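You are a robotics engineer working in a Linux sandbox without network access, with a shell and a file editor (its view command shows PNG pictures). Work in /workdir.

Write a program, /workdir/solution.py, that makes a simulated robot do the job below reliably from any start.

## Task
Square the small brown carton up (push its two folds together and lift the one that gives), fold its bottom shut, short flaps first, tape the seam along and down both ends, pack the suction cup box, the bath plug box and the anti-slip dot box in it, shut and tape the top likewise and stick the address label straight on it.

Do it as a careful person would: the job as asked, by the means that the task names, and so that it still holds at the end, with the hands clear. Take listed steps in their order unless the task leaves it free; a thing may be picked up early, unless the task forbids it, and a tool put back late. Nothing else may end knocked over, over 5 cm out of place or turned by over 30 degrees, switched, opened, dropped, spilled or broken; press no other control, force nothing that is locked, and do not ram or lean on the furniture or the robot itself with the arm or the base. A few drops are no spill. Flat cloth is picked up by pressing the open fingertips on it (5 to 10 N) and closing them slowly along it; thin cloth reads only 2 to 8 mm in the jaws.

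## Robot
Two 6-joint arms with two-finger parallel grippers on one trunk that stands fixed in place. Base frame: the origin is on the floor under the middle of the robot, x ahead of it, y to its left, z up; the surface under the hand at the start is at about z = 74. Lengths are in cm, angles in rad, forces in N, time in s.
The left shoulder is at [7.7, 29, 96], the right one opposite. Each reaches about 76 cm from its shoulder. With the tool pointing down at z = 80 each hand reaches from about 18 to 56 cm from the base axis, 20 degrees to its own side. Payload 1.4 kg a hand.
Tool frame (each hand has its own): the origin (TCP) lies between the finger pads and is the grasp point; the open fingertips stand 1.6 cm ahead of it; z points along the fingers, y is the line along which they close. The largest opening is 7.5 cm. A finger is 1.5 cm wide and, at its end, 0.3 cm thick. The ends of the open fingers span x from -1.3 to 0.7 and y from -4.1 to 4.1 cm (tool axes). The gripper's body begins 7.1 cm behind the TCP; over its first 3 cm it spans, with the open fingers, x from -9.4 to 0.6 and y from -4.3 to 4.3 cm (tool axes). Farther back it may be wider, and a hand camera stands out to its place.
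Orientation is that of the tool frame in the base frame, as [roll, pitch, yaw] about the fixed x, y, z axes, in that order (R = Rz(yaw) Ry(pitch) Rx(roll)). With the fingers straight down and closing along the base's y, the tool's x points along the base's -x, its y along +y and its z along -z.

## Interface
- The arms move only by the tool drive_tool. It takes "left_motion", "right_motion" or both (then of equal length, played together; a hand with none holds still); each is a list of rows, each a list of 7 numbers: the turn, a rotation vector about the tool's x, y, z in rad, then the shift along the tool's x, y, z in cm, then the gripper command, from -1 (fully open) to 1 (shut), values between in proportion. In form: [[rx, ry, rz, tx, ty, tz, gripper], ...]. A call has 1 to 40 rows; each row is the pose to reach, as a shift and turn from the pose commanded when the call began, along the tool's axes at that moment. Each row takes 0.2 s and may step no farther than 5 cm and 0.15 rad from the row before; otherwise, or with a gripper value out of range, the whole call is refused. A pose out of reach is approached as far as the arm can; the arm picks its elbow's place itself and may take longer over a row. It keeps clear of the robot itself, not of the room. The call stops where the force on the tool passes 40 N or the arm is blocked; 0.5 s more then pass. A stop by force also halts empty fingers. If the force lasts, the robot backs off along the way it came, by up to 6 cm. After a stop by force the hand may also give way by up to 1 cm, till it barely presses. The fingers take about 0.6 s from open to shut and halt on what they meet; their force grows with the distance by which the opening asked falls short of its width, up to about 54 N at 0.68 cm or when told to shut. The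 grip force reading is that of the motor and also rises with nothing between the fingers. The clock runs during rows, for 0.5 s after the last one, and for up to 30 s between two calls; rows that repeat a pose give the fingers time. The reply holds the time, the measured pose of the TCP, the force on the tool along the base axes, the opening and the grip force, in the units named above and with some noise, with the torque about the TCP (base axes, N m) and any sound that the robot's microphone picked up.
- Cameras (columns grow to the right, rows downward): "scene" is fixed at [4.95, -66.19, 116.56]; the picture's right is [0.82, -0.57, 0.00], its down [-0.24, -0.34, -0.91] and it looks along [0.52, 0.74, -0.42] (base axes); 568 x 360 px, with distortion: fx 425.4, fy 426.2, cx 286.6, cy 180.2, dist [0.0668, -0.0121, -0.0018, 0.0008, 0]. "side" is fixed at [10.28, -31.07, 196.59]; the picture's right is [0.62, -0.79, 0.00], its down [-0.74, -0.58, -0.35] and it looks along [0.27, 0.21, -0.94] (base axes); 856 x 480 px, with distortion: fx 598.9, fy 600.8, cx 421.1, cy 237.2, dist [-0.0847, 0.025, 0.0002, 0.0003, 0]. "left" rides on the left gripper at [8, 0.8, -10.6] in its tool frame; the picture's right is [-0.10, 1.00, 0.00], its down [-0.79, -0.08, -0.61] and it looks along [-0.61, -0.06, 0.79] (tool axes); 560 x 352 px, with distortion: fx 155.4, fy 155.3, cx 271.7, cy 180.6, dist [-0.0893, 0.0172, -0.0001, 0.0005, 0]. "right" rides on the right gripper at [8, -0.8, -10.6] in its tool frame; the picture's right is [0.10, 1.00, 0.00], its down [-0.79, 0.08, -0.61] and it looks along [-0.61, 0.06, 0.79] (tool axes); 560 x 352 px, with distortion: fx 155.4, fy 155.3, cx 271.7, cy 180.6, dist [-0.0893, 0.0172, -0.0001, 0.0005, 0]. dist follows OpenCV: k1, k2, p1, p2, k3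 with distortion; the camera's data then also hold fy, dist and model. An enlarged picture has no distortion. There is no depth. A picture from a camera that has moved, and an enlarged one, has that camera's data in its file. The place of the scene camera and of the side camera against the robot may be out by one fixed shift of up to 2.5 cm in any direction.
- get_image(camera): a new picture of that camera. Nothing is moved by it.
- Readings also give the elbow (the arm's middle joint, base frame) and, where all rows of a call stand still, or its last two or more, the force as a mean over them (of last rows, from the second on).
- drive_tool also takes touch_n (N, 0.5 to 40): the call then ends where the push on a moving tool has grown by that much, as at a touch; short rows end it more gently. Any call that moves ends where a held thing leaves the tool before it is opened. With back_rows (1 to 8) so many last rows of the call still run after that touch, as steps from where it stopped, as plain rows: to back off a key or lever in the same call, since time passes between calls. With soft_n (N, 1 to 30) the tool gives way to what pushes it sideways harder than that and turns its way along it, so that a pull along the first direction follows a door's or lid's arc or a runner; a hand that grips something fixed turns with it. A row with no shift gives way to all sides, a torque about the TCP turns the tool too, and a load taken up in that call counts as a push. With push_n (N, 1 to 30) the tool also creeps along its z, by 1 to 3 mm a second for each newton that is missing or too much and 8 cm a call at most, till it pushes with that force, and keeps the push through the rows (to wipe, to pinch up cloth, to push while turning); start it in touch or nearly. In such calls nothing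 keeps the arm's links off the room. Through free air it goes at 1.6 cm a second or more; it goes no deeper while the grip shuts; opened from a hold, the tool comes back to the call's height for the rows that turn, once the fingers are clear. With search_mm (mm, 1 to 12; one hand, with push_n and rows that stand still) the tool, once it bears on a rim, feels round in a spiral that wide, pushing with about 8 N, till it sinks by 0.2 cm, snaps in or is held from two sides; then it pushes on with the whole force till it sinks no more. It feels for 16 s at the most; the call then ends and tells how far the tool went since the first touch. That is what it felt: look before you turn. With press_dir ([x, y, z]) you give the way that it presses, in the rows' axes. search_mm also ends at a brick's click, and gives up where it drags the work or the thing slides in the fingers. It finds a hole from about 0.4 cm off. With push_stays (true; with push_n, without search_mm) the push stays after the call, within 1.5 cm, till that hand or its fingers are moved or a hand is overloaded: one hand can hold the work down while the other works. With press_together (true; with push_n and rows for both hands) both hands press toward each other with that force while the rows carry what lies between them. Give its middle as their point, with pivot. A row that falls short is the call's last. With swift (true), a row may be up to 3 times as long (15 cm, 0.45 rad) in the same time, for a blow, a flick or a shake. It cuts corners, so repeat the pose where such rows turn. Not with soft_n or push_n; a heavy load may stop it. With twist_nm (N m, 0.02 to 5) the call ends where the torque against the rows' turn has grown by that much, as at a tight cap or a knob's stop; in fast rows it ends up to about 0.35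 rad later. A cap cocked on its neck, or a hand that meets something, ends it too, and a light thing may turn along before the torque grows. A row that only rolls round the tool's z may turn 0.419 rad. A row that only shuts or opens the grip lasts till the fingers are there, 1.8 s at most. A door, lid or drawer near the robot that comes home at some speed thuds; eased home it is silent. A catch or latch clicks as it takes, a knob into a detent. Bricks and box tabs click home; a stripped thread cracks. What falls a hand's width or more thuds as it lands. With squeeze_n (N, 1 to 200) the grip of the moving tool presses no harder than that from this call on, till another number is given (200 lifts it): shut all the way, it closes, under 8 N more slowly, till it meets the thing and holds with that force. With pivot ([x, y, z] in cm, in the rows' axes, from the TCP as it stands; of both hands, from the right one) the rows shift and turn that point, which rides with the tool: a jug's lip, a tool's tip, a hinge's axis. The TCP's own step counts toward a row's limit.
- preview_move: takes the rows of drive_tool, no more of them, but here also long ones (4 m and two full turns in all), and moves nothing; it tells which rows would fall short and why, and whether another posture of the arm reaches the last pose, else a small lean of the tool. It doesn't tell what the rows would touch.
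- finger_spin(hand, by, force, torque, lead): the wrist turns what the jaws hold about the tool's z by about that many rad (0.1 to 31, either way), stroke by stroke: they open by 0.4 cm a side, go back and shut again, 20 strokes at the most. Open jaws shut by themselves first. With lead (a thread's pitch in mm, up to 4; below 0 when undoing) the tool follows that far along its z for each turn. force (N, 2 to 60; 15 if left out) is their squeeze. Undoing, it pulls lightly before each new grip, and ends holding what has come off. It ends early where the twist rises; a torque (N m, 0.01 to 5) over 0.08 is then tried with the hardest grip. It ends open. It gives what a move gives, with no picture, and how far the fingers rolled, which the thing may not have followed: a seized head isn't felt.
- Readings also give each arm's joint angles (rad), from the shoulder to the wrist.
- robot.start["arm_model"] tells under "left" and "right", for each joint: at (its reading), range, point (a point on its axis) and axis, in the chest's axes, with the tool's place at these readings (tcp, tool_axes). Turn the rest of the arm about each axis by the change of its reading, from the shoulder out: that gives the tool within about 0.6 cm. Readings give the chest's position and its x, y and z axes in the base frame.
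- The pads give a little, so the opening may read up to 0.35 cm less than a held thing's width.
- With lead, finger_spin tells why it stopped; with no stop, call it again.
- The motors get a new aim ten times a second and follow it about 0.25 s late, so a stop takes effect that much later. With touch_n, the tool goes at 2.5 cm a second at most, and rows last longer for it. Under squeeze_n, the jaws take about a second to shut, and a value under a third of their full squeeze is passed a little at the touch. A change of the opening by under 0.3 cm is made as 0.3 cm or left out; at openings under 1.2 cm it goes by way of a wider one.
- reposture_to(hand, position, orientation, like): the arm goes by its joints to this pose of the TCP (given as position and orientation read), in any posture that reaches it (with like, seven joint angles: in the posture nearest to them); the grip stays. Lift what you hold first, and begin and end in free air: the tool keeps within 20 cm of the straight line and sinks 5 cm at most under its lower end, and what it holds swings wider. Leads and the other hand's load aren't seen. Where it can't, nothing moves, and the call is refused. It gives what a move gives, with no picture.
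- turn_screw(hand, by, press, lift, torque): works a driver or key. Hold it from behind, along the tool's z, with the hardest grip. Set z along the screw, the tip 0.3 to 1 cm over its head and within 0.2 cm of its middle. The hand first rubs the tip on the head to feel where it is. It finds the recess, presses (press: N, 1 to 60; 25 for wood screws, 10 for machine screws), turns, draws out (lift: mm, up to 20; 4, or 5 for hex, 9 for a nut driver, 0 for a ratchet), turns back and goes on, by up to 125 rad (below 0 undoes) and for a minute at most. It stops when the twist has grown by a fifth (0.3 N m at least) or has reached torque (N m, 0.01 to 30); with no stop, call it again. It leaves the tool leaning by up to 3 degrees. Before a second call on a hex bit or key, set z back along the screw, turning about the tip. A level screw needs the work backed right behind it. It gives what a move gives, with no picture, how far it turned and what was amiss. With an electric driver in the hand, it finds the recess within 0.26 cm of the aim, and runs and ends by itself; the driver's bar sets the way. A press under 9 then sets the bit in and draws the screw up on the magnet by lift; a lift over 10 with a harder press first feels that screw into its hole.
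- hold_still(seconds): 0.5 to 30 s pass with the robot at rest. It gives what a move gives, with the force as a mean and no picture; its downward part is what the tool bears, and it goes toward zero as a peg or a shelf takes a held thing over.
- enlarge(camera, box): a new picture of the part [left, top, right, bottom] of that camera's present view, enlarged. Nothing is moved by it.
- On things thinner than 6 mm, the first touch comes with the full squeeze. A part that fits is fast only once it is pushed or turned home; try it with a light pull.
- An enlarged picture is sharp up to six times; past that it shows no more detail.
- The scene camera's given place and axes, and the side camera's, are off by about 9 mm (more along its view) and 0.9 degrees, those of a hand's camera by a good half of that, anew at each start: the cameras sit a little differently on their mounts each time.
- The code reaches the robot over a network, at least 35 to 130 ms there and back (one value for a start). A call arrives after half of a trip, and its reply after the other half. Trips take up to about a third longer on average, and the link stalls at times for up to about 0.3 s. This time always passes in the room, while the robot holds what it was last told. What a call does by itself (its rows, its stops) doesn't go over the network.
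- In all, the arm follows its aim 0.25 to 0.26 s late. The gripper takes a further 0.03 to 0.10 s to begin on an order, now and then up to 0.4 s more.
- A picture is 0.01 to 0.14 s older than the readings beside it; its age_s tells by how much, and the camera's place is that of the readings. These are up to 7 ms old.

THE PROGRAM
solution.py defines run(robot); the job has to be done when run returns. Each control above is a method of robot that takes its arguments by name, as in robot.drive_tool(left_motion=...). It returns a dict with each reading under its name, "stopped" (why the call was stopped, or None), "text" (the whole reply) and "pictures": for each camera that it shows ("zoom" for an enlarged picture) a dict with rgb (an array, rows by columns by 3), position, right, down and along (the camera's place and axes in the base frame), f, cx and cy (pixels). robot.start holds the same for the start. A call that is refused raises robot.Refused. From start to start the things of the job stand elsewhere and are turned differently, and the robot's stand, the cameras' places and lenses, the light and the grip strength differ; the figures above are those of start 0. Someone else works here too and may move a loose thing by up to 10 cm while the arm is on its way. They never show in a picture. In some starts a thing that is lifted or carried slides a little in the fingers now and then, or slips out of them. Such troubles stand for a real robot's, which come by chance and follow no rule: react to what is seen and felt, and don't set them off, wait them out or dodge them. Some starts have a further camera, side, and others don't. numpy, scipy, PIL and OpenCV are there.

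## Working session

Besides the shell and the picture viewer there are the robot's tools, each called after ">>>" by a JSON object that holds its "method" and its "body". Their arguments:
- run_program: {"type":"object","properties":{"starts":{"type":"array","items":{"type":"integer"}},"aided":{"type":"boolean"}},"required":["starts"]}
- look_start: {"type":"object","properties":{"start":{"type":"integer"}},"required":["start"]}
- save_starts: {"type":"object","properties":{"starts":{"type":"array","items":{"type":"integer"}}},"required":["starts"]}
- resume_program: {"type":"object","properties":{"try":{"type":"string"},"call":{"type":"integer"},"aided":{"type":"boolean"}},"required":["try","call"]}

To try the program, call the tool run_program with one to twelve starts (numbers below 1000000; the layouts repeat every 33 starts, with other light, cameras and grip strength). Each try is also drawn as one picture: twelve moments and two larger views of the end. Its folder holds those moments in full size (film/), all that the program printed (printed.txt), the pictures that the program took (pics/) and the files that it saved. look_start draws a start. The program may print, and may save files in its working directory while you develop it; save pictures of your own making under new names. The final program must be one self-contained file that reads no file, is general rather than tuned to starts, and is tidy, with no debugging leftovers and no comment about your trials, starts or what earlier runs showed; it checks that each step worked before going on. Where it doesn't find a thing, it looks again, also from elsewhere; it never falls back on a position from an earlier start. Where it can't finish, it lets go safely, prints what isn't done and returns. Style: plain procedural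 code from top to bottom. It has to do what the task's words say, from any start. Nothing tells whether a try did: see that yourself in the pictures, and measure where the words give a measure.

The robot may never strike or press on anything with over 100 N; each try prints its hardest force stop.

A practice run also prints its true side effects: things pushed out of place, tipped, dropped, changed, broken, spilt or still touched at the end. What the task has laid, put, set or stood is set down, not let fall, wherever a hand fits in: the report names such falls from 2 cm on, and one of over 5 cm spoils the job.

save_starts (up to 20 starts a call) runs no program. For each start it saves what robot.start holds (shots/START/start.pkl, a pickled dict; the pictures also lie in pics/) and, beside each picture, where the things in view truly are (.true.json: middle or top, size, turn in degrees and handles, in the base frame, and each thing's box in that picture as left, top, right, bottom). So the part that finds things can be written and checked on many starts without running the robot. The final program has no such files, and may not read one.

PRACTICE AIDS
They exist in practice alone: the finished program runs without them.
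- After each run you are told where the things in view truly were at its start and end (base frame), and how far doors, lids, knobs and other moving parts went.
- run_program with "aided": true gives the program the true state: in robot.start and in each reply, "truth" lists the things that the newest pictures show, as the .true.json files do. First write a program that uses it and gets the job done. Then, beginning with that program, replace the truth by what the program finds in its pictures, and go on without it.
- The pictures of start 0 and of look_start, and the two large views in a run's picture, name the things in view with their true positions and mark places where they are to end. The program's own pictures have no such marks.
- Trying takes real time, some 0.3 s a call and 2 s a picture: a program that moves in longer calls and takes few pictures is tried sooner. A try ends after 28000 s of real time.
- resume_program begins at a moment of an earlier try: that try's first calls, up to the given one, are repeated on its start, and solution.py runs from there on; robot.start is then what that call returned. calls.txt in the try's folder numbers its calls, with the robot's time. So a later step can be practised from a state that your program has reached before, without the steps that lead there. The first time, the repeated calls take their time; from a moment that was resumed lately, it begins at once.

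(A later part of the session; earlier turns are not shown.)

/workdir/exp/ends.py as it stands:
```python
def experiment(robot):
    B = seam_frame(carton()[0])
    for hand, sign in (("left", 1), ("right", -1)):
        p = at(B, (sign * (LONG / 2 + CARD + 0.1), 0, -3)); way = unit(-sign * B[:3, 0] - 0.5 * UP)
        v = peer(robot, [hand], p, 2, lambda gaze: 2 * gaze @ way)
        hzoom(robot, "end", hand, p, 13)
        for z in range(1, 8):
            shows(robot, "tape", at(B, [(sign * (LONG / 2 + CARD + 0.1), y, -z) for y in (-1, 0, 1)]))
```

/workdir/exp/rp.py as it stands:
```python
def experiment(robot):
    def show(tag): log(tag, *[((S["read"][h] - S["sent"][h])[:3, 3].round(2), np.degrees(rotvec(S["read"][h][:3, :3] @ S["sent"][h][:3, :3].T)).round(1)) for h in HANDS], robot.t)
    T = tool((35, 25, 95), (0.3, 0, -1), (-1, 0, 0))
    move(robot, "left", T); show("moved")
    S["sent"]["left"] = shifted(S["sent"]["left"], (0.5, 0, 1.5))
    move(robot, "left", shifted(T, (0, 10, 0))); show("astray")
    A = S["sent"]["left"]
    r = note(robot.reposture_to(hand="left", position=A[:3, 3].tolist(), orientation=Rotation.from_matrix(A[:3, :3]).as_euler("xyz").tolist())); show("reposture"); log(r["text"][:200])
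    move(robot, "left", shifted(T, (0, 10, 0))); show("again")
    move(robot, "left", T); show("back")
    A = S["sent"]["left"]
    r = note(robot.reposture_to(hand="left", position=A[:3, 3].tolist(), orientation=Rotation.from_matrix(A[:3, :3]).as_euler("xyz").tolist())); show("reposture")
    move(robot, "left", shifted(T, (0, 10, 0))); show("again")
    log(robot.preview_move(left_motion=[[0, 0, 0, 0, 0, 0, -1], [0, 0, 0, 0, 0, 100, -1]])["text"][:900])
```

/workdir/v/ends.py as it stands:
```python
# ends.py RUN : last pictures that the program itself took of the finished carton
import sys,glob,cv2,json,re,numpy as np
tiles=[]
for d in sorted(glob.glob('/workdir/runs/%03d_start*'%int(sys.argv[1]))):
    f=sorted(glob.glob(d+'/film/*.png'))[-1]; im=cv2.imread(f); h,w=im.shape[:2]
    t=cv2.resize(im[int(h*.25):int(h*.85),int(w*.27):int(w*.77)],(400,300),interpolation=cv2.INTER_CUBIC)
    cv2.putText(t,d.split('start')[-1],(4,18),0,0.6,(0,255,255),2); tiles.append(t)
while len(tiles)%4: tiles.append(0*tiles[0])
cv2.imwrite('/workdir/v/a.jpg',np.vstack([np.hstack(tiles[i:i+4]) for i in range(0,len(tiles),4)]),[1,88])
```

View /workdir/v/a.jpg

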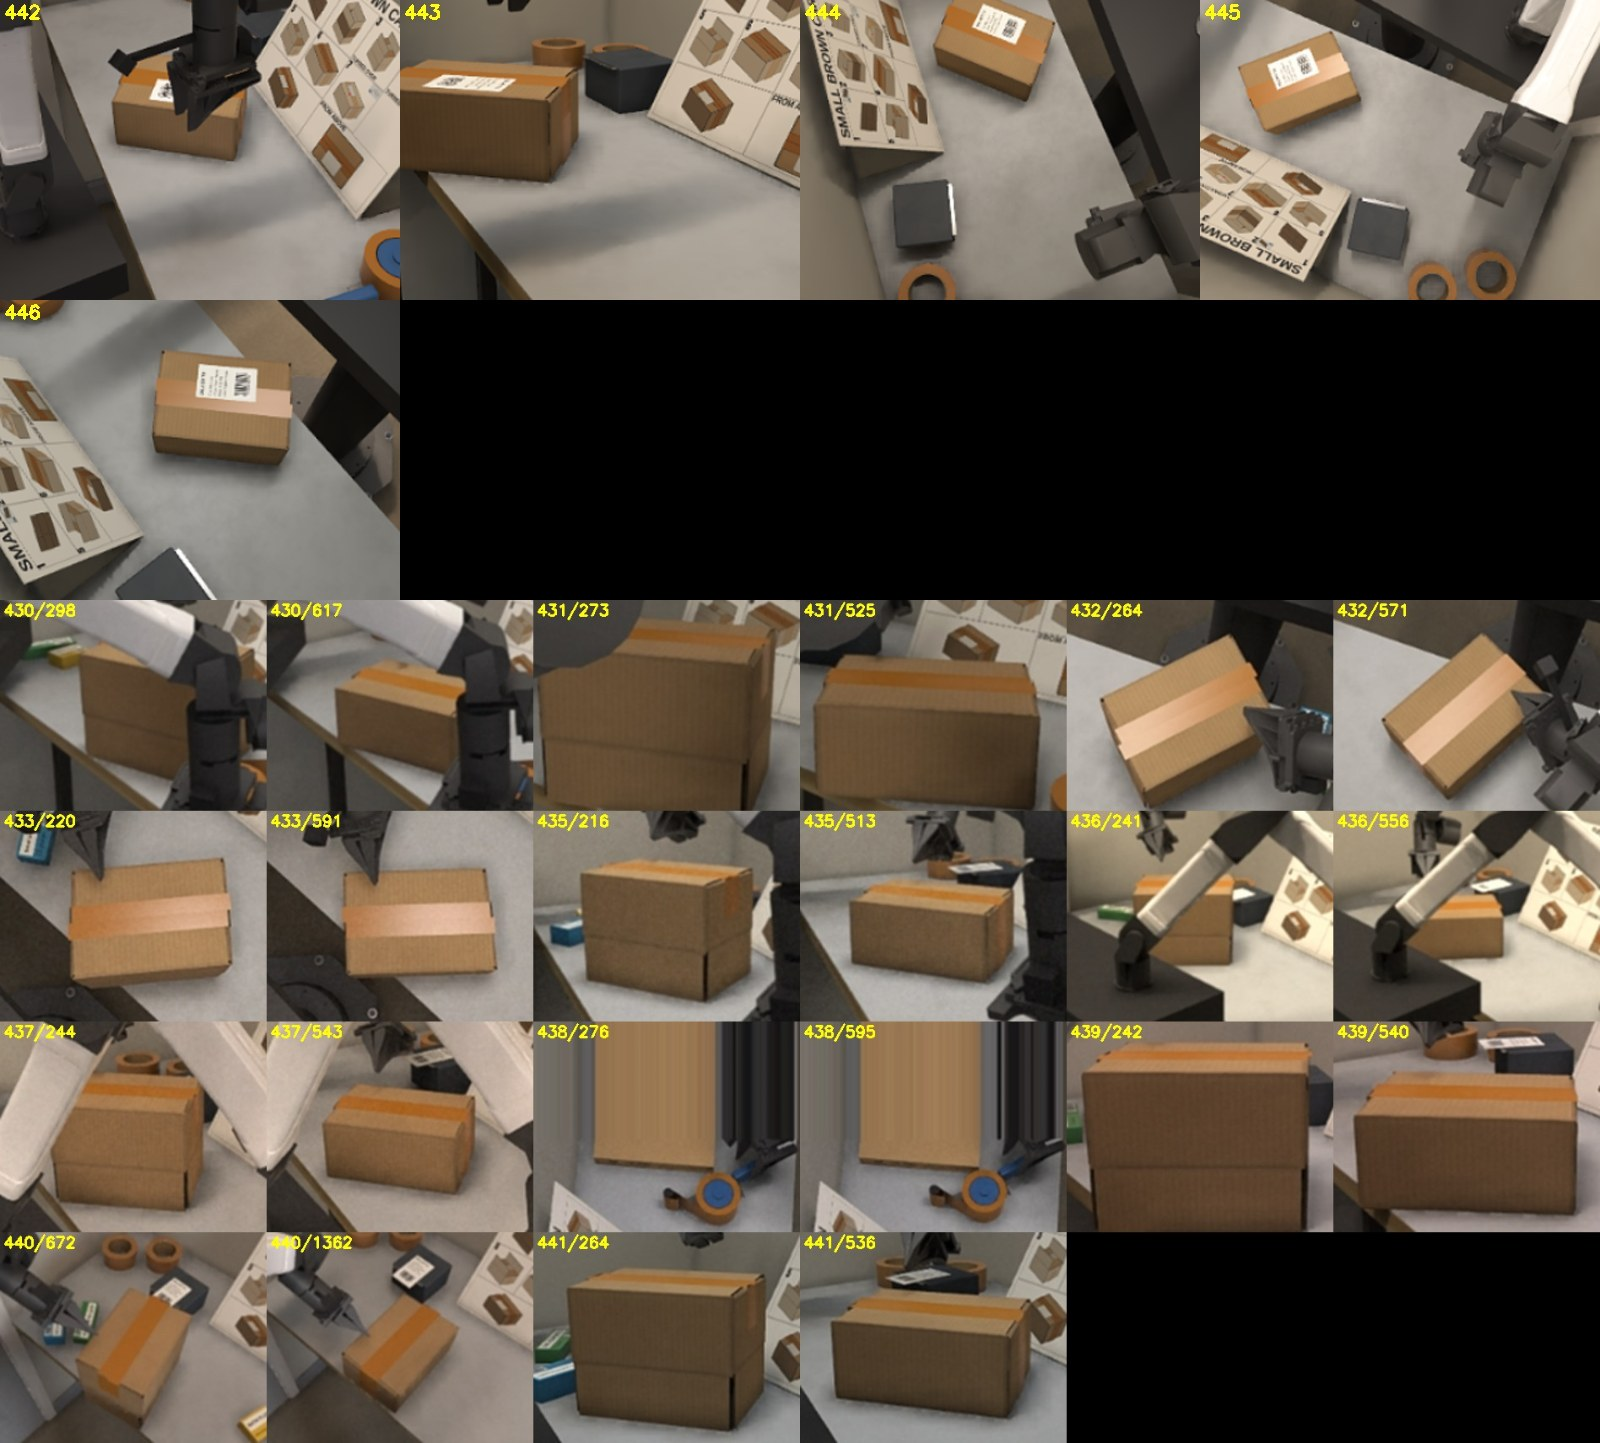

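>>> {"method": "run_program", "body": {"starts": [447,448,449,450,451]}}

```text
start 447: the program ran to its end; ended at 1096 s after 644 calls; force stops 0; side effects: none; picture: runs/112_start447/film.png
truly, at the start (base frame, cm): small brown carton middle [48.5, 1.1, 74.2], turned -83.0 degrees; suction cup box middle [32.3, 24.7, 75.8], turned -97.0 degrees; small brown carton inside top [44.1, 0.6, 81.8], turned -83.0 degrees; bath plug box middle [47.2, 17.9, 75.5], turned 29.0 degrees; anti-slip dot box middle [31.8, 41.8, 75.3], turned 149.0 degrees; address label middle [58.8, 23.9, 81.5], turned -83.0 degrees; small brown carton front bottom flap middle [39.7, 0.1, 74.2], turned to 0.0 degrees (shut 90.0, open 0.0); small brown carton left bottom flap middle [39.7, 3.6, 74.8], turned to 0.0 degrees (shut 90.0, open 0.0); small brown carton back bottom flap middle [41.4, -14.8, 75.1], turned to 0.0 degrees (shut 90.0, open 0.0); small brown carton left wall middle [48.1, 4.6, 74.8], turned to 2.0 degrees (shut 90.0, open 0.0); small brown carton right bottom flap middle [42.2, -18.2, 74.4], turned to -0.0 degrees (shut 90.0, open 0.0); small brown carton back wall middle [50.2, -13.8, 75.1], turned to 178.0 degrees (shut 90.0, open 0.0); small brown carton right wall middle [50.6, -17.3, 74.4], turned to 2.0 degrees (shut 90.0, open 0.0); small brown carton left top flap middle [56.6, 5.6, 74.8], turned to 0.0 degrees (shut 90.0, open 0.0); small brown carton front top flap middle [57.4, 2.1, 74.2], turned to 0.0 degrees (shut 90.0, open 0.0); small brown carton back top flap middle [59.1, -12.8, 75.1], turned to 0.0 degrees (shut 90.0, open 0.0)
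truly, at the end (base frame, cm): small brown carton middle [45.7, -1.6, 79.2], turned -31.0 degrees; address label middle [40.4, -10.7, 84.5], turned -121.0 degrees; small brown carton back top flap middle [40.2, -11.8, 84.3], turned to 90.2 degrees (shut 90.0, open 0.0); small brown carton back wall middle [38.2, -15.1, 79.2], turned to 92.2 degrees (shut 90.0, open 0.0); small brown carton right top flap middle [48.2, -12.2, 83.9], turned to 89.9 degrees (shut 90.0, open 0.0); small brown carton left top flap middle [35.7, -4.4, 83.9], turned to 89.9 degrees (shut 90.0, open 0.0); door lever middle [5.0, 55.2, 102.1], turned to -0.0 degrees (shut 0.0, open 40.0); blue tape gun middle [52.5, -40.9, 76.9], turned 17.0 degrees; small brown carton front top flap middle [43.7, -4.9, 84.3], turned to 90.2 degrees (shut 90.0, open 0.0); small brown carton right wall middle [51.5, -14.1, 79.2], turned to 87.8 degrees (shut 90.0, open 0.0); small brown carton left wall middle [32.3, -2.6, 79.2], turned to 87.8 degrees (shut 90.0, open 0.0); label feeder middle [62.1, 24.3, 77.7], turned -83.0 degrees; spare tape roll middle [60.1, 50.2, 76.4], turned -173.0 degrees
truly, parts that move: small brown carton front bottom flap turns from 90 (shut) to 0 (open) degrees: 0 at the start, -2.7 to 90.5 on the way, 90.2 at the end; small brown carton left bottom flap turns from 90 (shut) to 0 (open) degrees: 0 at the start, 0 to 164.8 on the way, 90 at the end; small brown carton back bottom flap turns from 90 (shut) to 0 (open) degrees: 0 at the start, -7.4 to 90.6 on the way, 90 at the end; small brown carton left wall turns from 90 (shut) to 0 (open) degrees: 2 at the start, 2 to 135 on the way, 87.8 at the end; small brown carton right bottom flap turns from 90 (shut) to 0 (open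) degrees: -0 at the start, -1 to 165.9 on the way, 89.9 at the end; small brown carton back wall turns from 90 (shut) to 0 (open) degrees: 178 at the start, 45 to 178 on the way, 92.2 at the end; small brown carton right wall turns from 90 (shut) to 0 (open) degrees: 2 at the start, 2 to 135 on the way, 87.8 at the end; small brown carton left top flap turns from 90 (shut) to 0 (open) degrees: 0 at the start, -0.3 to 149.6 on the way, 89.9 at the end
Could not tape the top: the tape does not hold the seam.
The carton is packed, taped and labelled.

start 448: the program ran to its end; ended at 968 s after 593 calls; force stops 0; side effects: none; picture: runs/112_start448/film.png
truly, at the start (base frame, cm): small brown carton middle [41.1, -9.3, 74.2], turned -95.0 degrees; suction cup box middle [40.4, 15.8, 75.8], turned -171.0 degrees; small brown carton inside top [36.7, -8.9, 81.8], turned -95.0 degrees; bath plug box middle [39.3, 35.1, 75.5], turned 18.0 degrees; anti-slip dot box middle [28.8, 27.5, 75.3], turned -85.0 degrees; address label middle [55.8, 11.0, 81.5], turned -95.0 degrees; small brown carton left bottom flap middle [33.0, -5.0, 74.8], turned to 0.0 degrees (shut 90.0, open 0.0); small brown carton front bottom flap middle [32.3, -8.5, 74.2], turned to 0.0 degrees (shut 90.0, open 0.0); small brown carton left wall middle [41.4, -5.8, 74.8], turned to 2.0 degrees (shut 90.0, open 0.0); small brown carton back bottom flap middle [31.0, -23.4, 75.1], turned to 0.0 degrees (shut 90.0, open 0.0); small brown carton right bottom flap middle [31.0, -27.0, 74.4], turned to -0.0 degrees (shut 90.0, open 0.0); small brown carton back wall middle [39.8, -24.2, 75.1], turned to 178.0 degrees (shut 90.0, open 0.0); small brown carton left top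 flap middle [49.9, -6.5, 74.8], turned to 0.0 degrees (shut 90.0, open 0.0); small brown carton front top flap middle [50.0, -10.1, 74.2], turned to 0.0 degrees (shut 90.0, open 0.0); small brown carton right wall middle [39.5, -27.7, 74.4], turned to 2.0 degrees (shut 90.0, open 0.0); small brown carton back top flap middle [48.7, -25.0, 75.1], turned to 0.0 degrees (shut 90.0, open 0.0)
truly, at the end (base frame, cm): small brown carton middle [42.8, -2.9, 79.2], turned -43.0 degrees; address label middle [35.8, -10.5, 84.5], turned -133.0 degrees; small brown carton back top flap middle [35.2, -11.6, 84.3], turned to 90.3 degrees (shut 90.0, open 0.0); small brown carton back wall middle [32.6, -14.4, 79.2], turned to 91.6 degrees (shut 90.0, open 0.0); small brown carton right top flap middle [43.1, -13.8, 83.9], turned to 90.0 degrees (shut 90.0, open 0.0); blue tape gun middle [36.5, -51.2, 76.9], turned 6.0 degrees; small brown carton right wall middle [45.9, -16.3, 79.2], turned to 88.4 degrees (shut 90.0, open 0.0); small brown carton front top flap middle [40.2, -5.7, 84.3], turned to 90.2 degrees (shut 90.0, open 0.0); small brown carton left top flap middle [32.4, -3.6, 83.9], turned to 90.0 degrees (shut 90.0, open 0.0); small brown carton left wall middle [29.5, -1.1, 79.2], turned to 88.4 degrees (shut 90.0, open 0.0); leaflet middle [63.2, -21.8, 87.3], turned -96.0 degrees; spare tape roll middle [62.3, 36.5, 76.4], turned 175.0 degrees; label feeder middle [59.1, 10.7, 77.7], turned -95.0 degrees
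truly, parts that move: small brown carton left bottom flap turns from 90 (shut) to 0 (open) degrees: 0 at the start, 0 to 165.4 on the way, 89.7 at the end; small brown carton front bottom flap turns from 90 (shut) to 0 (open) degrees: 0 at the start, -3.3 to 90.6 on the way, 90.2 at the end; small brown carton left wall turns from 90 (shut) to 0 (open) degrees: 2 at the start, 2 to 135 on the way, 88.4 at the end; small brown carton back bottom flap turns from 90 (shut) to 0 (open) degrees: 0 at the start, -8.2 to 90.7 on the way, 90 at the end; small brown carton right bottom flap turns from 90 (shut) to 0 (open) degrees: -0 at the start, -1.1 to 165.8 on the way, 89.9 at the end; small brown carton back wall turns from 90 (shut) to 0 (open) degrees: 178 at the start, 45 to 178 on the way, 91.6 at the end; small brown carton left top flap turns from 90 (shut) to 0 (open) degrees: 0 at the start, 0 to 149.4 on the way, 90 at the end; small brown carton front top flap turns from 90 (shut) to 0 (open) degrees: 0 at the start, -8.7 to 90.3 on the way, 90.2 at the end
Could not pack the bath plug box: the bath plug box was moved.
The carton is packed, taped and labelled.

start 449: the program ran to its end; ended at 1108 s after 600 calls; force stops 0; side effects: none; picture: runs/112_start449/film.png
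truly, at the start (base frame, cm): small brown carton middle [48.6, -11.1, 74.2], turned -85.0 degrees; suction cup box middle [56.2, 15.3, 75.8], turned -7.0 degrees; small brown carton inside top [44.1, -11.5, 81.8], turned -85.0 degrees; bath plug box middle [44.8, 24.2, 75.5], turned 172.0 degrees; anti-slip dot box middle [57.6, 26.1, 75.3], turned -179.0 degrees; address label middle [76.7, 9.0, 81.5], turned -112.0 degrees; small brown carton left bottom flap middle [39.8, -8.4, 74.8], turned to 0.0 degrees (shut 90.0, open 0.0); small brown carton front bottom flap middle [39.7, -11.9, 74.2], turned to 0.0 degrees (shut 90.0, open 0.0); door lever middle [25.8, 47.3, 102.1], turned to -0.0 degrees (shut 0.0, open 40.0); small brown carton left wall middle [48.2, -7.6, 74.8], turned to 2.0 degrees (shut 90.0, open 0.0); small brown carton back bottom flap middle [41.1, -26.9, 75.1], turned to 0.0 degrees (shut 90.0, open 0.0); small brown carton right bottom flap middle [41.9, -30.3, 74.4], turned to -0.0 degrees (shut 90.0, open 0.0); small brown carton left top flap middle [56.7, -6.8, 74.8], turned to 0.0 degrees (shut 90.0, open 0.0); small brown carton back wall middle [50.0, -26.0, 75.1], turned to 178.0 degrees (shut 90.0, open 0.0); small brown carton front top flap middle [57.4, -10.3, 74.2], turned to 0.0 degrees (shut 90.0, open 0.0); small brown carton right wall middle [50.3, -29.5, 74.4], turned to 2.0 degrees (shut 90.0, open 0.0)
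truly, at the end (base frame, cm): address label middle [46.9, -10.7, 84.5], turned -115.0 degrees; door lever middle [25.8, 47.3, 102.1], turned to -0.0 degrees (shut 0.0, open 40.0); small brown carton back wall middle [44.8, -15.3, 79.2], turned to 91.2 degrees (shut 90.0, open 0.0); small brown carton back top flap middle [46.5, -11.8, 84.3], turned to 90.3 degrees (shut 90.0, open 0.0); small brown carton left top flap middle [41.5, -5.0, 83.9], turned to 89.9 degrees (shut 90.0, open 0.0); small brown carton right top flap middle [54.6, -11.6, 83.9], turned to 89.9 degrees (shut 90.0, open 0.0); small brown carton left wall middle [38.0, -3.4, 79.2], turned to 88.8 degrees (shut 90.0, open 0.0); small brown carton front top flap middle [49.6, -4.8, 84.3], turned to 90.2 degrees (shut 90.0, open 0.0); door middle [-3.0, 48.6, 99.9], turned to 0.0 degrees (shut 0.0, open 100.0); small brown carton right wall middle [58.1, -13.2, 79.2], turned to 88.8 degrees (shut 90.0, open 0.0)
truly, parts that move: small brown carton left bottom flap turns from 90 (shut) to 0 (open) degrees: 0 at the start, 0 to 163.5 on the way, 89.8 at the end; small brown carton front bottom flap turns from 90 (shut) to 0 (open) degrees: 0 at the start, -5.9 to 90.6 on the way, 90 at the end; door lever turns from 0 (shut) to 40 (open) degrees: -0 at the start, -0 to -0 on the way, -0 at the end; small brown carton left wall turns from 90 (shut) to 0 (open) degrees: 2 at the start, 2 to 135 on the way, 88.8 at the end; small brown carton back bottom flap turns from 90 (shut) to 0 (open) degrees: 0 at the start, -7.3 to 90.6 on the way, 90 at the end; small brown carton right bottom flap turns from 90 (shut) to 0 (open) degrees: -0 at the start, -0 to 162.6 on the way, 89.8 at the end; small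 brown carton left top flap turns from 90 (shut) to 0 (open) degrees: 0 at the start, 0 to 149.4 on the way, 89.9 at the end; small brown carton back wall turns from 90 (shut) to 0 (open) degrees: 178 at the start, 45 to 178 on the way, 91.2 at the end
The carton is packed, taped and labelled.

start 450: the program ran to its end; ended at 744 s after 437 calls; force stops 0; side effects: none; picture: runs/112_start450/film.png
truly, at the start (base frame, cm): small brown carton middle [39.2, -2.8, 74.2], turned -81.0 degrees; suction cup box middle [31.8, 18.1, 75.8], turned -38.0 degrees; small brown carton inside top [34.8, -3.5, 81.8], turned -81.0 degrees; bath plug box middle [33.1, 31.6, 75.5], turned -141.0 degrees; anti-slip dot box middle [45.2, 36.3, 75.3], turned 53.0 degrees; address label middle [58.8, 20.6, 81.5], turned -90.0 degrees; small brown carton left bottom flap middle [30.3, -0.7, 74.8], turned to 0.0 degrees (shut 90.0, open 0.0); small brown carton front bottom flap middle [30.5, -4.3, 74.2], turned to 0.0 degrees (shut 90.0, open 0.0); small brown carton left wall middle [38.7, 0.7, 74.8], turned to 2.0 degrees (shut 90.0, open 0.0); small brown carton back bottom flap middle [32.9, -19.0, 75.1], turned to 0.0 degrees (shut 90.0, open 0.0); small brown carton back wall middle [41.7, -17.6, 75.1], turned to 178.0 degrees (shut 90.0, open 0.0); small brown carton left top flap middle [47.0, 2.1, 74.8], turned to 0.0 degrees (shut 90.0, open 0.0); small brown carton front top flap middle [48.0, -1.3, 74.2], turned to 0.0 degrees (shut 90.0, open 0.0); small brown carton back top flap middle [50.5, -16.1, 75.1], turned to 0.0 degrees (shut 90.0, open 0.0); label feeder middle [62.1, 20.5, 77.7], turned -90.0 degrees; spare tape roll middle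 [61.2, 47.2, 76.4], turned -174.0 degrees
truly, at the end (base frame, cm): small brown carton middle [45.0, -1.7, 79.2], turned -40.0 degrees; suction cup box middle [35.4, 31.0, 76.9], turned -25.0 degrees; small brown carton inside top [40.1, -7.5, 74.8], turned -40.0 degrees; bath plug box middle [48.2, -9.0, 76.4], turned 145.0 degrees; anti-slip dot box middle [45.4, 36.4, 75.3], turned 54.0 degrees; address label middle [58.8, 20.6, 81.5], turned -90.0 degrees; small brown carton back top flap middle [35.7, -13.8, 88.1], turned to 1.1 degrees (shut 90.0, open 0.0); small brown carton back wall middle [35.6, -13.8, 79.2], turned to 92.6 degrees (shut 90.0, open 0.0); small brown carton right top flap middle [48.9, -14.9, 87.7], turned to -0.0 degrees (shut 90.0, open 0.0); small brown carton right wall middle [48.9, -14.9, 79.2], turned to 87.4 degrees (shut 90.0, open 0.0); small brown carton back bottom flap middle [38.1, -10.9, 74.2], turned to 90.4 degrees (shut 90.0, open 0.0); blue tape gun middle [51.2, -47.9, 76.9], turned 31.0 degrees; small brown carton left top flap middle [31.7, -0.6, 87.7], turned to 0.0 degrees (shut 90.0, open 0.0); small brown carton right bottom flap middle [45.9, -12.6, 74.7], turned to 92.1 degrees (shut 90.0, open 0.0); small brown carton front top flap middle [45.0, -1.7, 88.1], turned to 0.6 degrees (shut 90.0, open 0.0); small brown carton left wall middle [31.7, -0.6, 79.2], turned to 87.4 degrees (shut 90.0, open 0.0)
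truly, parts that move: small brown carton left bottom flap turns from 90 (shut) to 0 (open) degrees: 0 at the start, 0 to 163.5 on the way, 95.3 at the end; small brown carton front bottom flap turns from 90 (shut) to 0 (open) degrees: 0 at the start, -3.5 to 90.5 on the way, 90.4 at the end; small brown carton left wall turns from 90 (shut) to 0 (open) degrees: 2 at the start, 2 to 135 on the way, 87.4 at the end; small brown carton back bottom flap turns from 90 (shut) to 0 (open) degrees: 0 at the start, -8.6 to 90.5 on the way, 90.4 at the end; small brown carton back wall turns from 90 (shut) to 0 (open) degrees: 178 at the start, 45 to 178 on the way, 92.6 at the end; small brown carton left top flap turns from 90 (shut) to 0 (open) degrees: 0 at the start, 0 to 0 on the way, 0 at the end; small brown carton front top flap turns from 90 (shut) to 0 (open) degrees: 0 at the start, -8.8 to 3 on the way, 0.6 at the end; small brown carton back top flap turns from 90 (shut) to 0 (open) degrees: 0 at the start, 0 to 3.3 on the way, 1.1 at the end
Could not pack the suction cup box: the suction cup box slipped from the fingers.
Could not pack the suction cup box: the fingers missed the suction cup box.
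Could not pack the suction cup box: the fingers missed the suction cup box.
Could not pack the suction cup box: the fingers missed the suction cup box.
Could not pack the suction cup box: the fingers missed the suction cup box.
Could not pack the suction cup box: the fingers missed the suction cup box.
Not done: pack the suction cup box; pack the anti-slip dot box; fold the short top flaps; fold the long top flaps; tape the top; put the tape gun back; take the label; stick the label on; take the hands clear.

start 451: the program ran to its end; ended at 1081 s after 619 calls; force stops 0; side effects: none; picture: runs/112_start451/film.png
truly, at the start (base frame, cm): suction cup box middle [37.0, 15.5, 75.8], turned -104.0 degrees; small brown carton inside top [45.1, -8.6, 81.8], turned -94.0 degrees; bath plug box middle [53.9, 7.6, 75.5], turned -136.0 degrees; anti-slip dot box middle [52.3, 26.5, 75.3], turned 114.0 degrees; address label middle [63.7, 11.8, 81.5], turned -94.0 degrees; small brown carton front bottom flap middle [40.7, -8.3, 74.2], turned to 0.0 degrees (shut 90.0, open 0.0); small brown carton back bottom flap middle [39.7, -23.3, 75.1], turned to 0.0 degrees (shut 90.0, open 0.0); small brown carton left bottom flap middle [41.3, -4.8, 74.8], turned to 0.0 degrees (shut 90.0, open 0.0); small brown carton right bottom flap middle [39.9, -26.8, 74.4], turned to -0.0 degrees (shut 90.0, open 0.0); small brown carton back wall middle [48.6, -23.8, 75.1], turned to 178.0 degrees (shut 90.0, open 0.0); small brown carton left wall middle [49.8, -5.4, 74.8], turned to 2.0 degrees (shut 90.0, open 0.0); small brown carton right wall middle [48.4, -27.4, 74.4], turned to 2.0 degrees (shut 90.0, open 0.0); small brown carton left top flap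 middle [58.2, -5.9, 74.8], turned to 0.0 degrees (shut 90.0, open 0.0); small brown carton front top flap middle [58.4, -9.4, 74.2], turned to 0.0 degrees (shut 90.0, open 0.0); small brown carton back top flap middle [57.5, -24.4, 75.1], turned to 0.0 degrees (shut 90.0, open 0.0); small brown carton right top flap middle [56.8, -27.9, 74.4], turned to -0.0 degrees (shut 90.0, open 0.0)
truly, at the end (base frame, cm): small brown carton middle [43.8, -1.1, 79.2], turned -36.0 degrees; address label middle [37.7, -9.7, 84.5], turned -126.0 degrees; door lever middle [16.2, 52.1, 102.1], turned to -0.0 degrees (shut 0.0, open 40.0); small brown carton back top flap middle [37.5, -10.8, 84.3], turned to 90.3 degrees (shut 90.0, open 0.0); small brown carton back wall middle [35.2, -13.9, 79.2], turned to 92.6 degrees (shut 90.0, open 0.0); small brown carton right top flap middle [45.3, -12.0, 83.9], turned to 89.9 degrees (shut 90.0, open 0.0); small brown carton right wall middle [48.5, -14.2, 79.2], turned to 87.4 degrees (shut 90.0, open 0.0); blue tape gun middle [45.8, -51.0, 76.9], turned 7.0 degrees; small brown carton left top flap middle [33.7, -3.0, 83.9], turned to 89.9 degrees (shut 90.0, open 0.0); small brown carton front top flap middle [41.5, -4.2, 84.3], turned to 90.2 degrees (shut 90.0, open 0.0); small brown carton left wall middle [30.5, -0.9, 79.2], turned to 87.4 degrees (shut 90.0, open 0.0)
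truly, parts that move: small brown carton front bottom flap turns from 90 (shut) to 0 (open) degrees: 0 at the start, -4.2 to 90.5 on the way, 90.2 at the end; small brown carton back bottom flap turns from 90 (shut) to 0 (open) degrees: 0 at the start, -7.8 to 90.5 on the way, 90 at the end; small brown carton left bottom flap turns from 90 (shut) to 0 (open) degrees: 0 at the start, 0 to 164.5 on the way, 89.9 at the end; small brown carton right bottom flap turns from 90 (shut) to 0 (open) degrees: -0 at the start, -1.2 to 162.5 on the way, 89.9 at the end; small brown carton back wall turns from 90 (shut) to 0 (open) degrees: 178 at the start, 45 to 178 on the way, 92.6 at the end; small brown carton left wall turns from 90 (shut) to 0 (open) degrees: 2 at the start, 2 to 135 on the way, 87.4 at the end; small brown carton right wall turns from 90 (shut) to 0 (open) degrees: 2 at the start, 2 to 135 on the way, 87.4 at the end; small brown carton left top flap turns from 90 (shut) to 0 (open) degrees: 0 at the start, 0 to 149.3 on the way, 89.9 at the end
Could not pack the anti-slip dot box: the left hand finds no free way.
The carton is packed, taped and labelled.
```

```bash
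cd /workdir; cmp solution.py old/final_111.py && echo same
```

```text
same
```

```bash
cd /workdir && cmp solution.py old/final_111.py && echo same && python v/ends.py 112 && ls -la v/a.jpg && wc -l solution.py
```

```text
same
-rw-r--r-- 1 agent agent 103703 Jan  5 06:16 v/a.jpg
2700 solution.py
```

View /workdir/v/a.jpg

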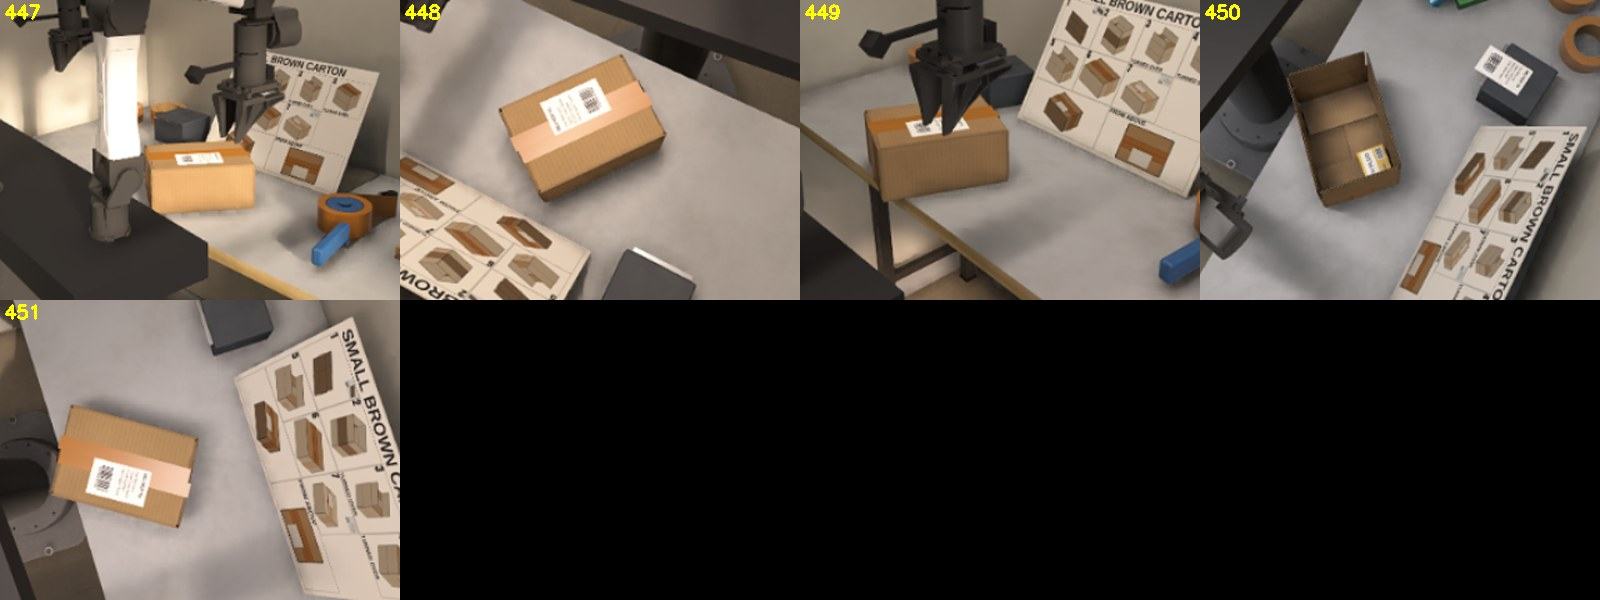

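```bash
cd /workdir && cat v/strips.py; echo ----; cat v/ends.py; echo ----; grep -nE "open\(|pickle|truth|imwrite|\.save\(" solution.py | head
```

```text
import sys
exec(open('/workdir/rp.py').read())
out=[]
for d in sorted(glob.glob('/workdir/runs/%s_start*'%sys.argv[1])):
    G=groups(d); C=[l.split()[-1] for l in open(d+'/calls.txt') if l[0].isdigit()]
    L=[b for a,b in zip(G,G[1:-1]) if b[0][0]-a[-1][0]>22 and 'right' in [c for _,c in a]]
    print(d[-3:],[b[0][0] for b in L])
    for b in (L if len(L)<3 else [L[4],L[-1]]):
        n=dict((c,k) for k,c in b).get('left')
        im=cv2.imread(d+'/pics/%03d_scene.png'%b[0][0]); h,w=im.shape[:2]
        hsv=cv2.cvtColor(im,cv2.COLOR_BGR2HSV); m=((hsv[...,0]>8)&(hsv[...,0]<20)&(hsv[...,1]>105)&(hsv[...,2]>60)).astype(np.float32)
        m[:,:w//4]=0; m[:,3*w//4:]=0; m[int(h*.8):]=0
        y,x=np.unravel_index(cv2.GaussianBlur(m,(0,0),30).argmax(),m.shape)
        t=cv2.resize(cv2.getRectSubPix(im,(190,150),(float(x),float(y-8))),(316,250),interpolation=cv2.INTER_CUBIC)
        cv2.putText(t,'%s/%d'%(d[-3:],b[0][0]),(4,18),0,0.6,(0,255,255),2); out.append(t)
while len(out)%6: out.append(0*out[0])
cv2.imwrite('/workdir/v/a.jpg',np.vstack([np.hstack(out[i:i+6]) for i in range(0,len(out),6)]),[1,88])
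----
# ends.py RUN : last pictures that the program itself took of the finished carton
import sys,glob,cv2,json,re,numpy as np
tiles=[]
for d in sorted(glob.glob('/workdir/runs/%03d_start*'%int(sys.argv[1]))):
    f=sorted(glob.glob(d+'/film/*.png'))[-1]; im=cv2.imread(f); h,w=im.shape[:2]
    t=cv2.resize(im[int(h*.25):int(h*.85),int(w*.27):int(w*.77)],(400,300),interpolation=cv2.INTER_CUBIC)
    cv2.putText(t,d.split('start')[-1],(4,18),0,0.6,(0,255,255),2); tiles.append(t)
while len(tiles)%4: tiles.append(0*tiles[0])
cv2.imwrite('/workdir/v/a.jpg',np.vstack([np.hstack(tiles[i:i+4]) for i in range(0,len(tiles),4)]),[1,88])
----
```

```bash
cd /workdir && sed -i 's/\[L\[4\],L\[-1\]\]/[L[0],L[-1]]/' v/strips.py && timeout 120 python v/strips.py 111 && cp v/a.jpg v/s111.jpg; timeout 120 python v/strips.py 112 && cp v/a.jpg v/s112.jpg; for d in runs/111_start* runs/112_start*; do echo "== $d"; tail -n 8 $d/printed.txt | cut -c1-200; done
```

```text
442 [240, 554, 651]
443 [251, 598]
444 [247, 537]
445 [237, 534]
446 [240, 564]
447 [243, 538, 599]
448 [219, 546]
449 [222, 556]
450 [245]
451 [249, 578]
== runs/111_start442
Could not tape the top: the tape does not hold the seam.
Could not tape the top: the long flaps do not shut.
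The carton is packed, taped and labelled.
== runs/111_start443
Could not pack the bath plug box: the bath plug box slipped from the fingers.
The carton is packed, taped and labelled.
== runs/111_start444
The carton is packed, taped and labelled.
== runs/111_start445
The carton is packed, taped and labelled.
== runs/111_start446
The carton is packed, taped and labelled.
== runs/112_start447
Could not tape the top: the tape does not hold the seam.
The carton is packed, taped and labelled.
== runs/112_start448
Could not pack the bath plug box: the bath plug box was moved.
The carton is packed, taped and labelled.
== runs/112_start449
The carton is packed, taped and labelled.
== runs/112_start450
Could not pack the suction cup box: the suction cup box slipped from the fingers.
Could not pack the suction cup box: the fingers missed the suction cup box.
Could not pack the suction cup box: the fingers missed the suction cup box.
Could not pack the suction cup box: the fingers missed the suction cup box.
Could not pack the suction cup box: the fingers missed the suction cup box.
Could not pack the suction cup box: the fingers missed the suction cup box.
Not done: pack the suction cup box; pack the anti-slip dot box; fold the short top flaps; fold the long top flaps; tape the top; put the tape gun back; take the label; stick the label on; take the han
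== runs/112_start451
Could not pack the anti-slip dot box: the left hand finds no free way.
The carton is packed, taped and labelled.
```

View /workdir/v/s111.jpg

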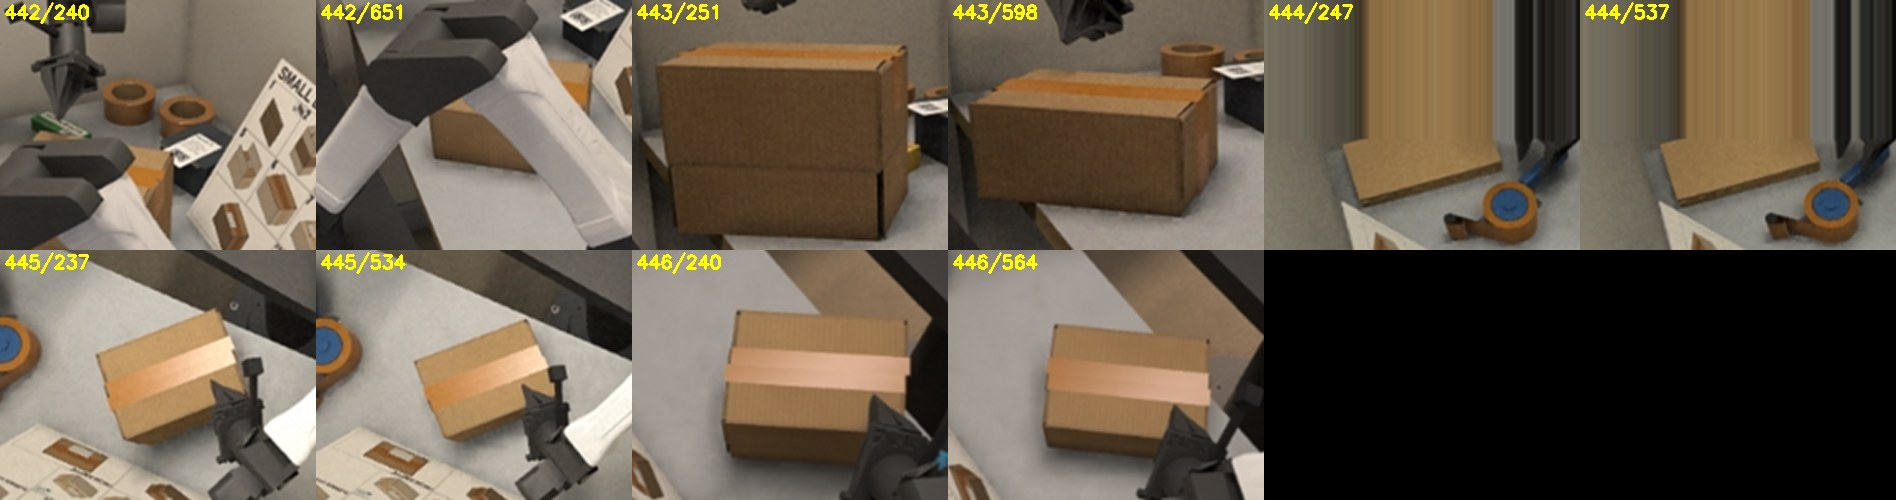

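View /workdir/v/s112.jpg

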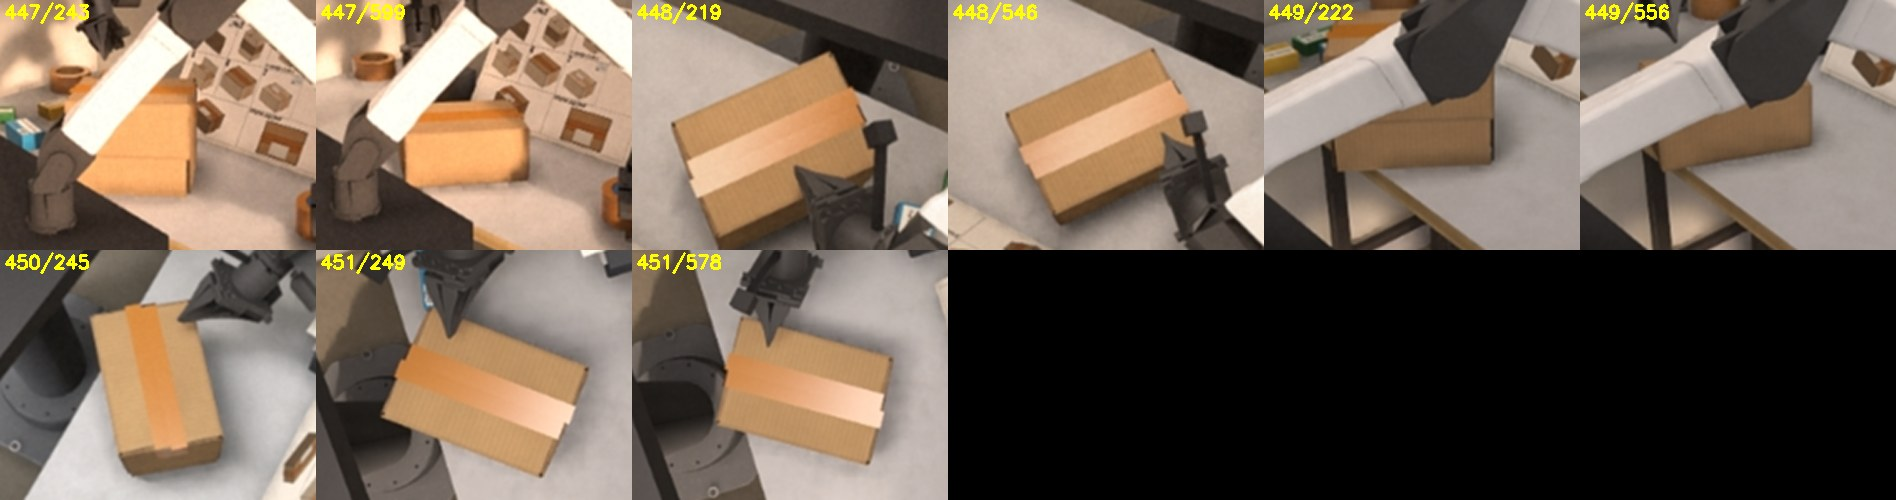

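```bash
cd /workdir && cat > v/more.py <<'E'
import glob,cv2,numpy as np
rows=[]
for d,ns in (('111_start442',(240,651)),('111_start444',(247,537)),('112_start449',(222,556))):
    for n in ns:
        t=[]
        for k in range(n,n+4):
            f=glob.glob('runs/%s/pics/%03d_*.png'%(d,k))
            im=cv2.resize(cv2.imread(f[0]),(480,300)) if f else np.zeros((300,480,3),np.uint8)
            cv2.putText(im,d[-3:]+' '+(f[0].split('/')[-1] if f else ''),(4,18),0,0.6,(0,255,255),2); t.append(im)
        rows.append(np.hstack(t))
cv2.imwrite('v/a.jpg',np.vstack(rows),[1,88])
E
python v/more.py
```

```text
(no output)
```

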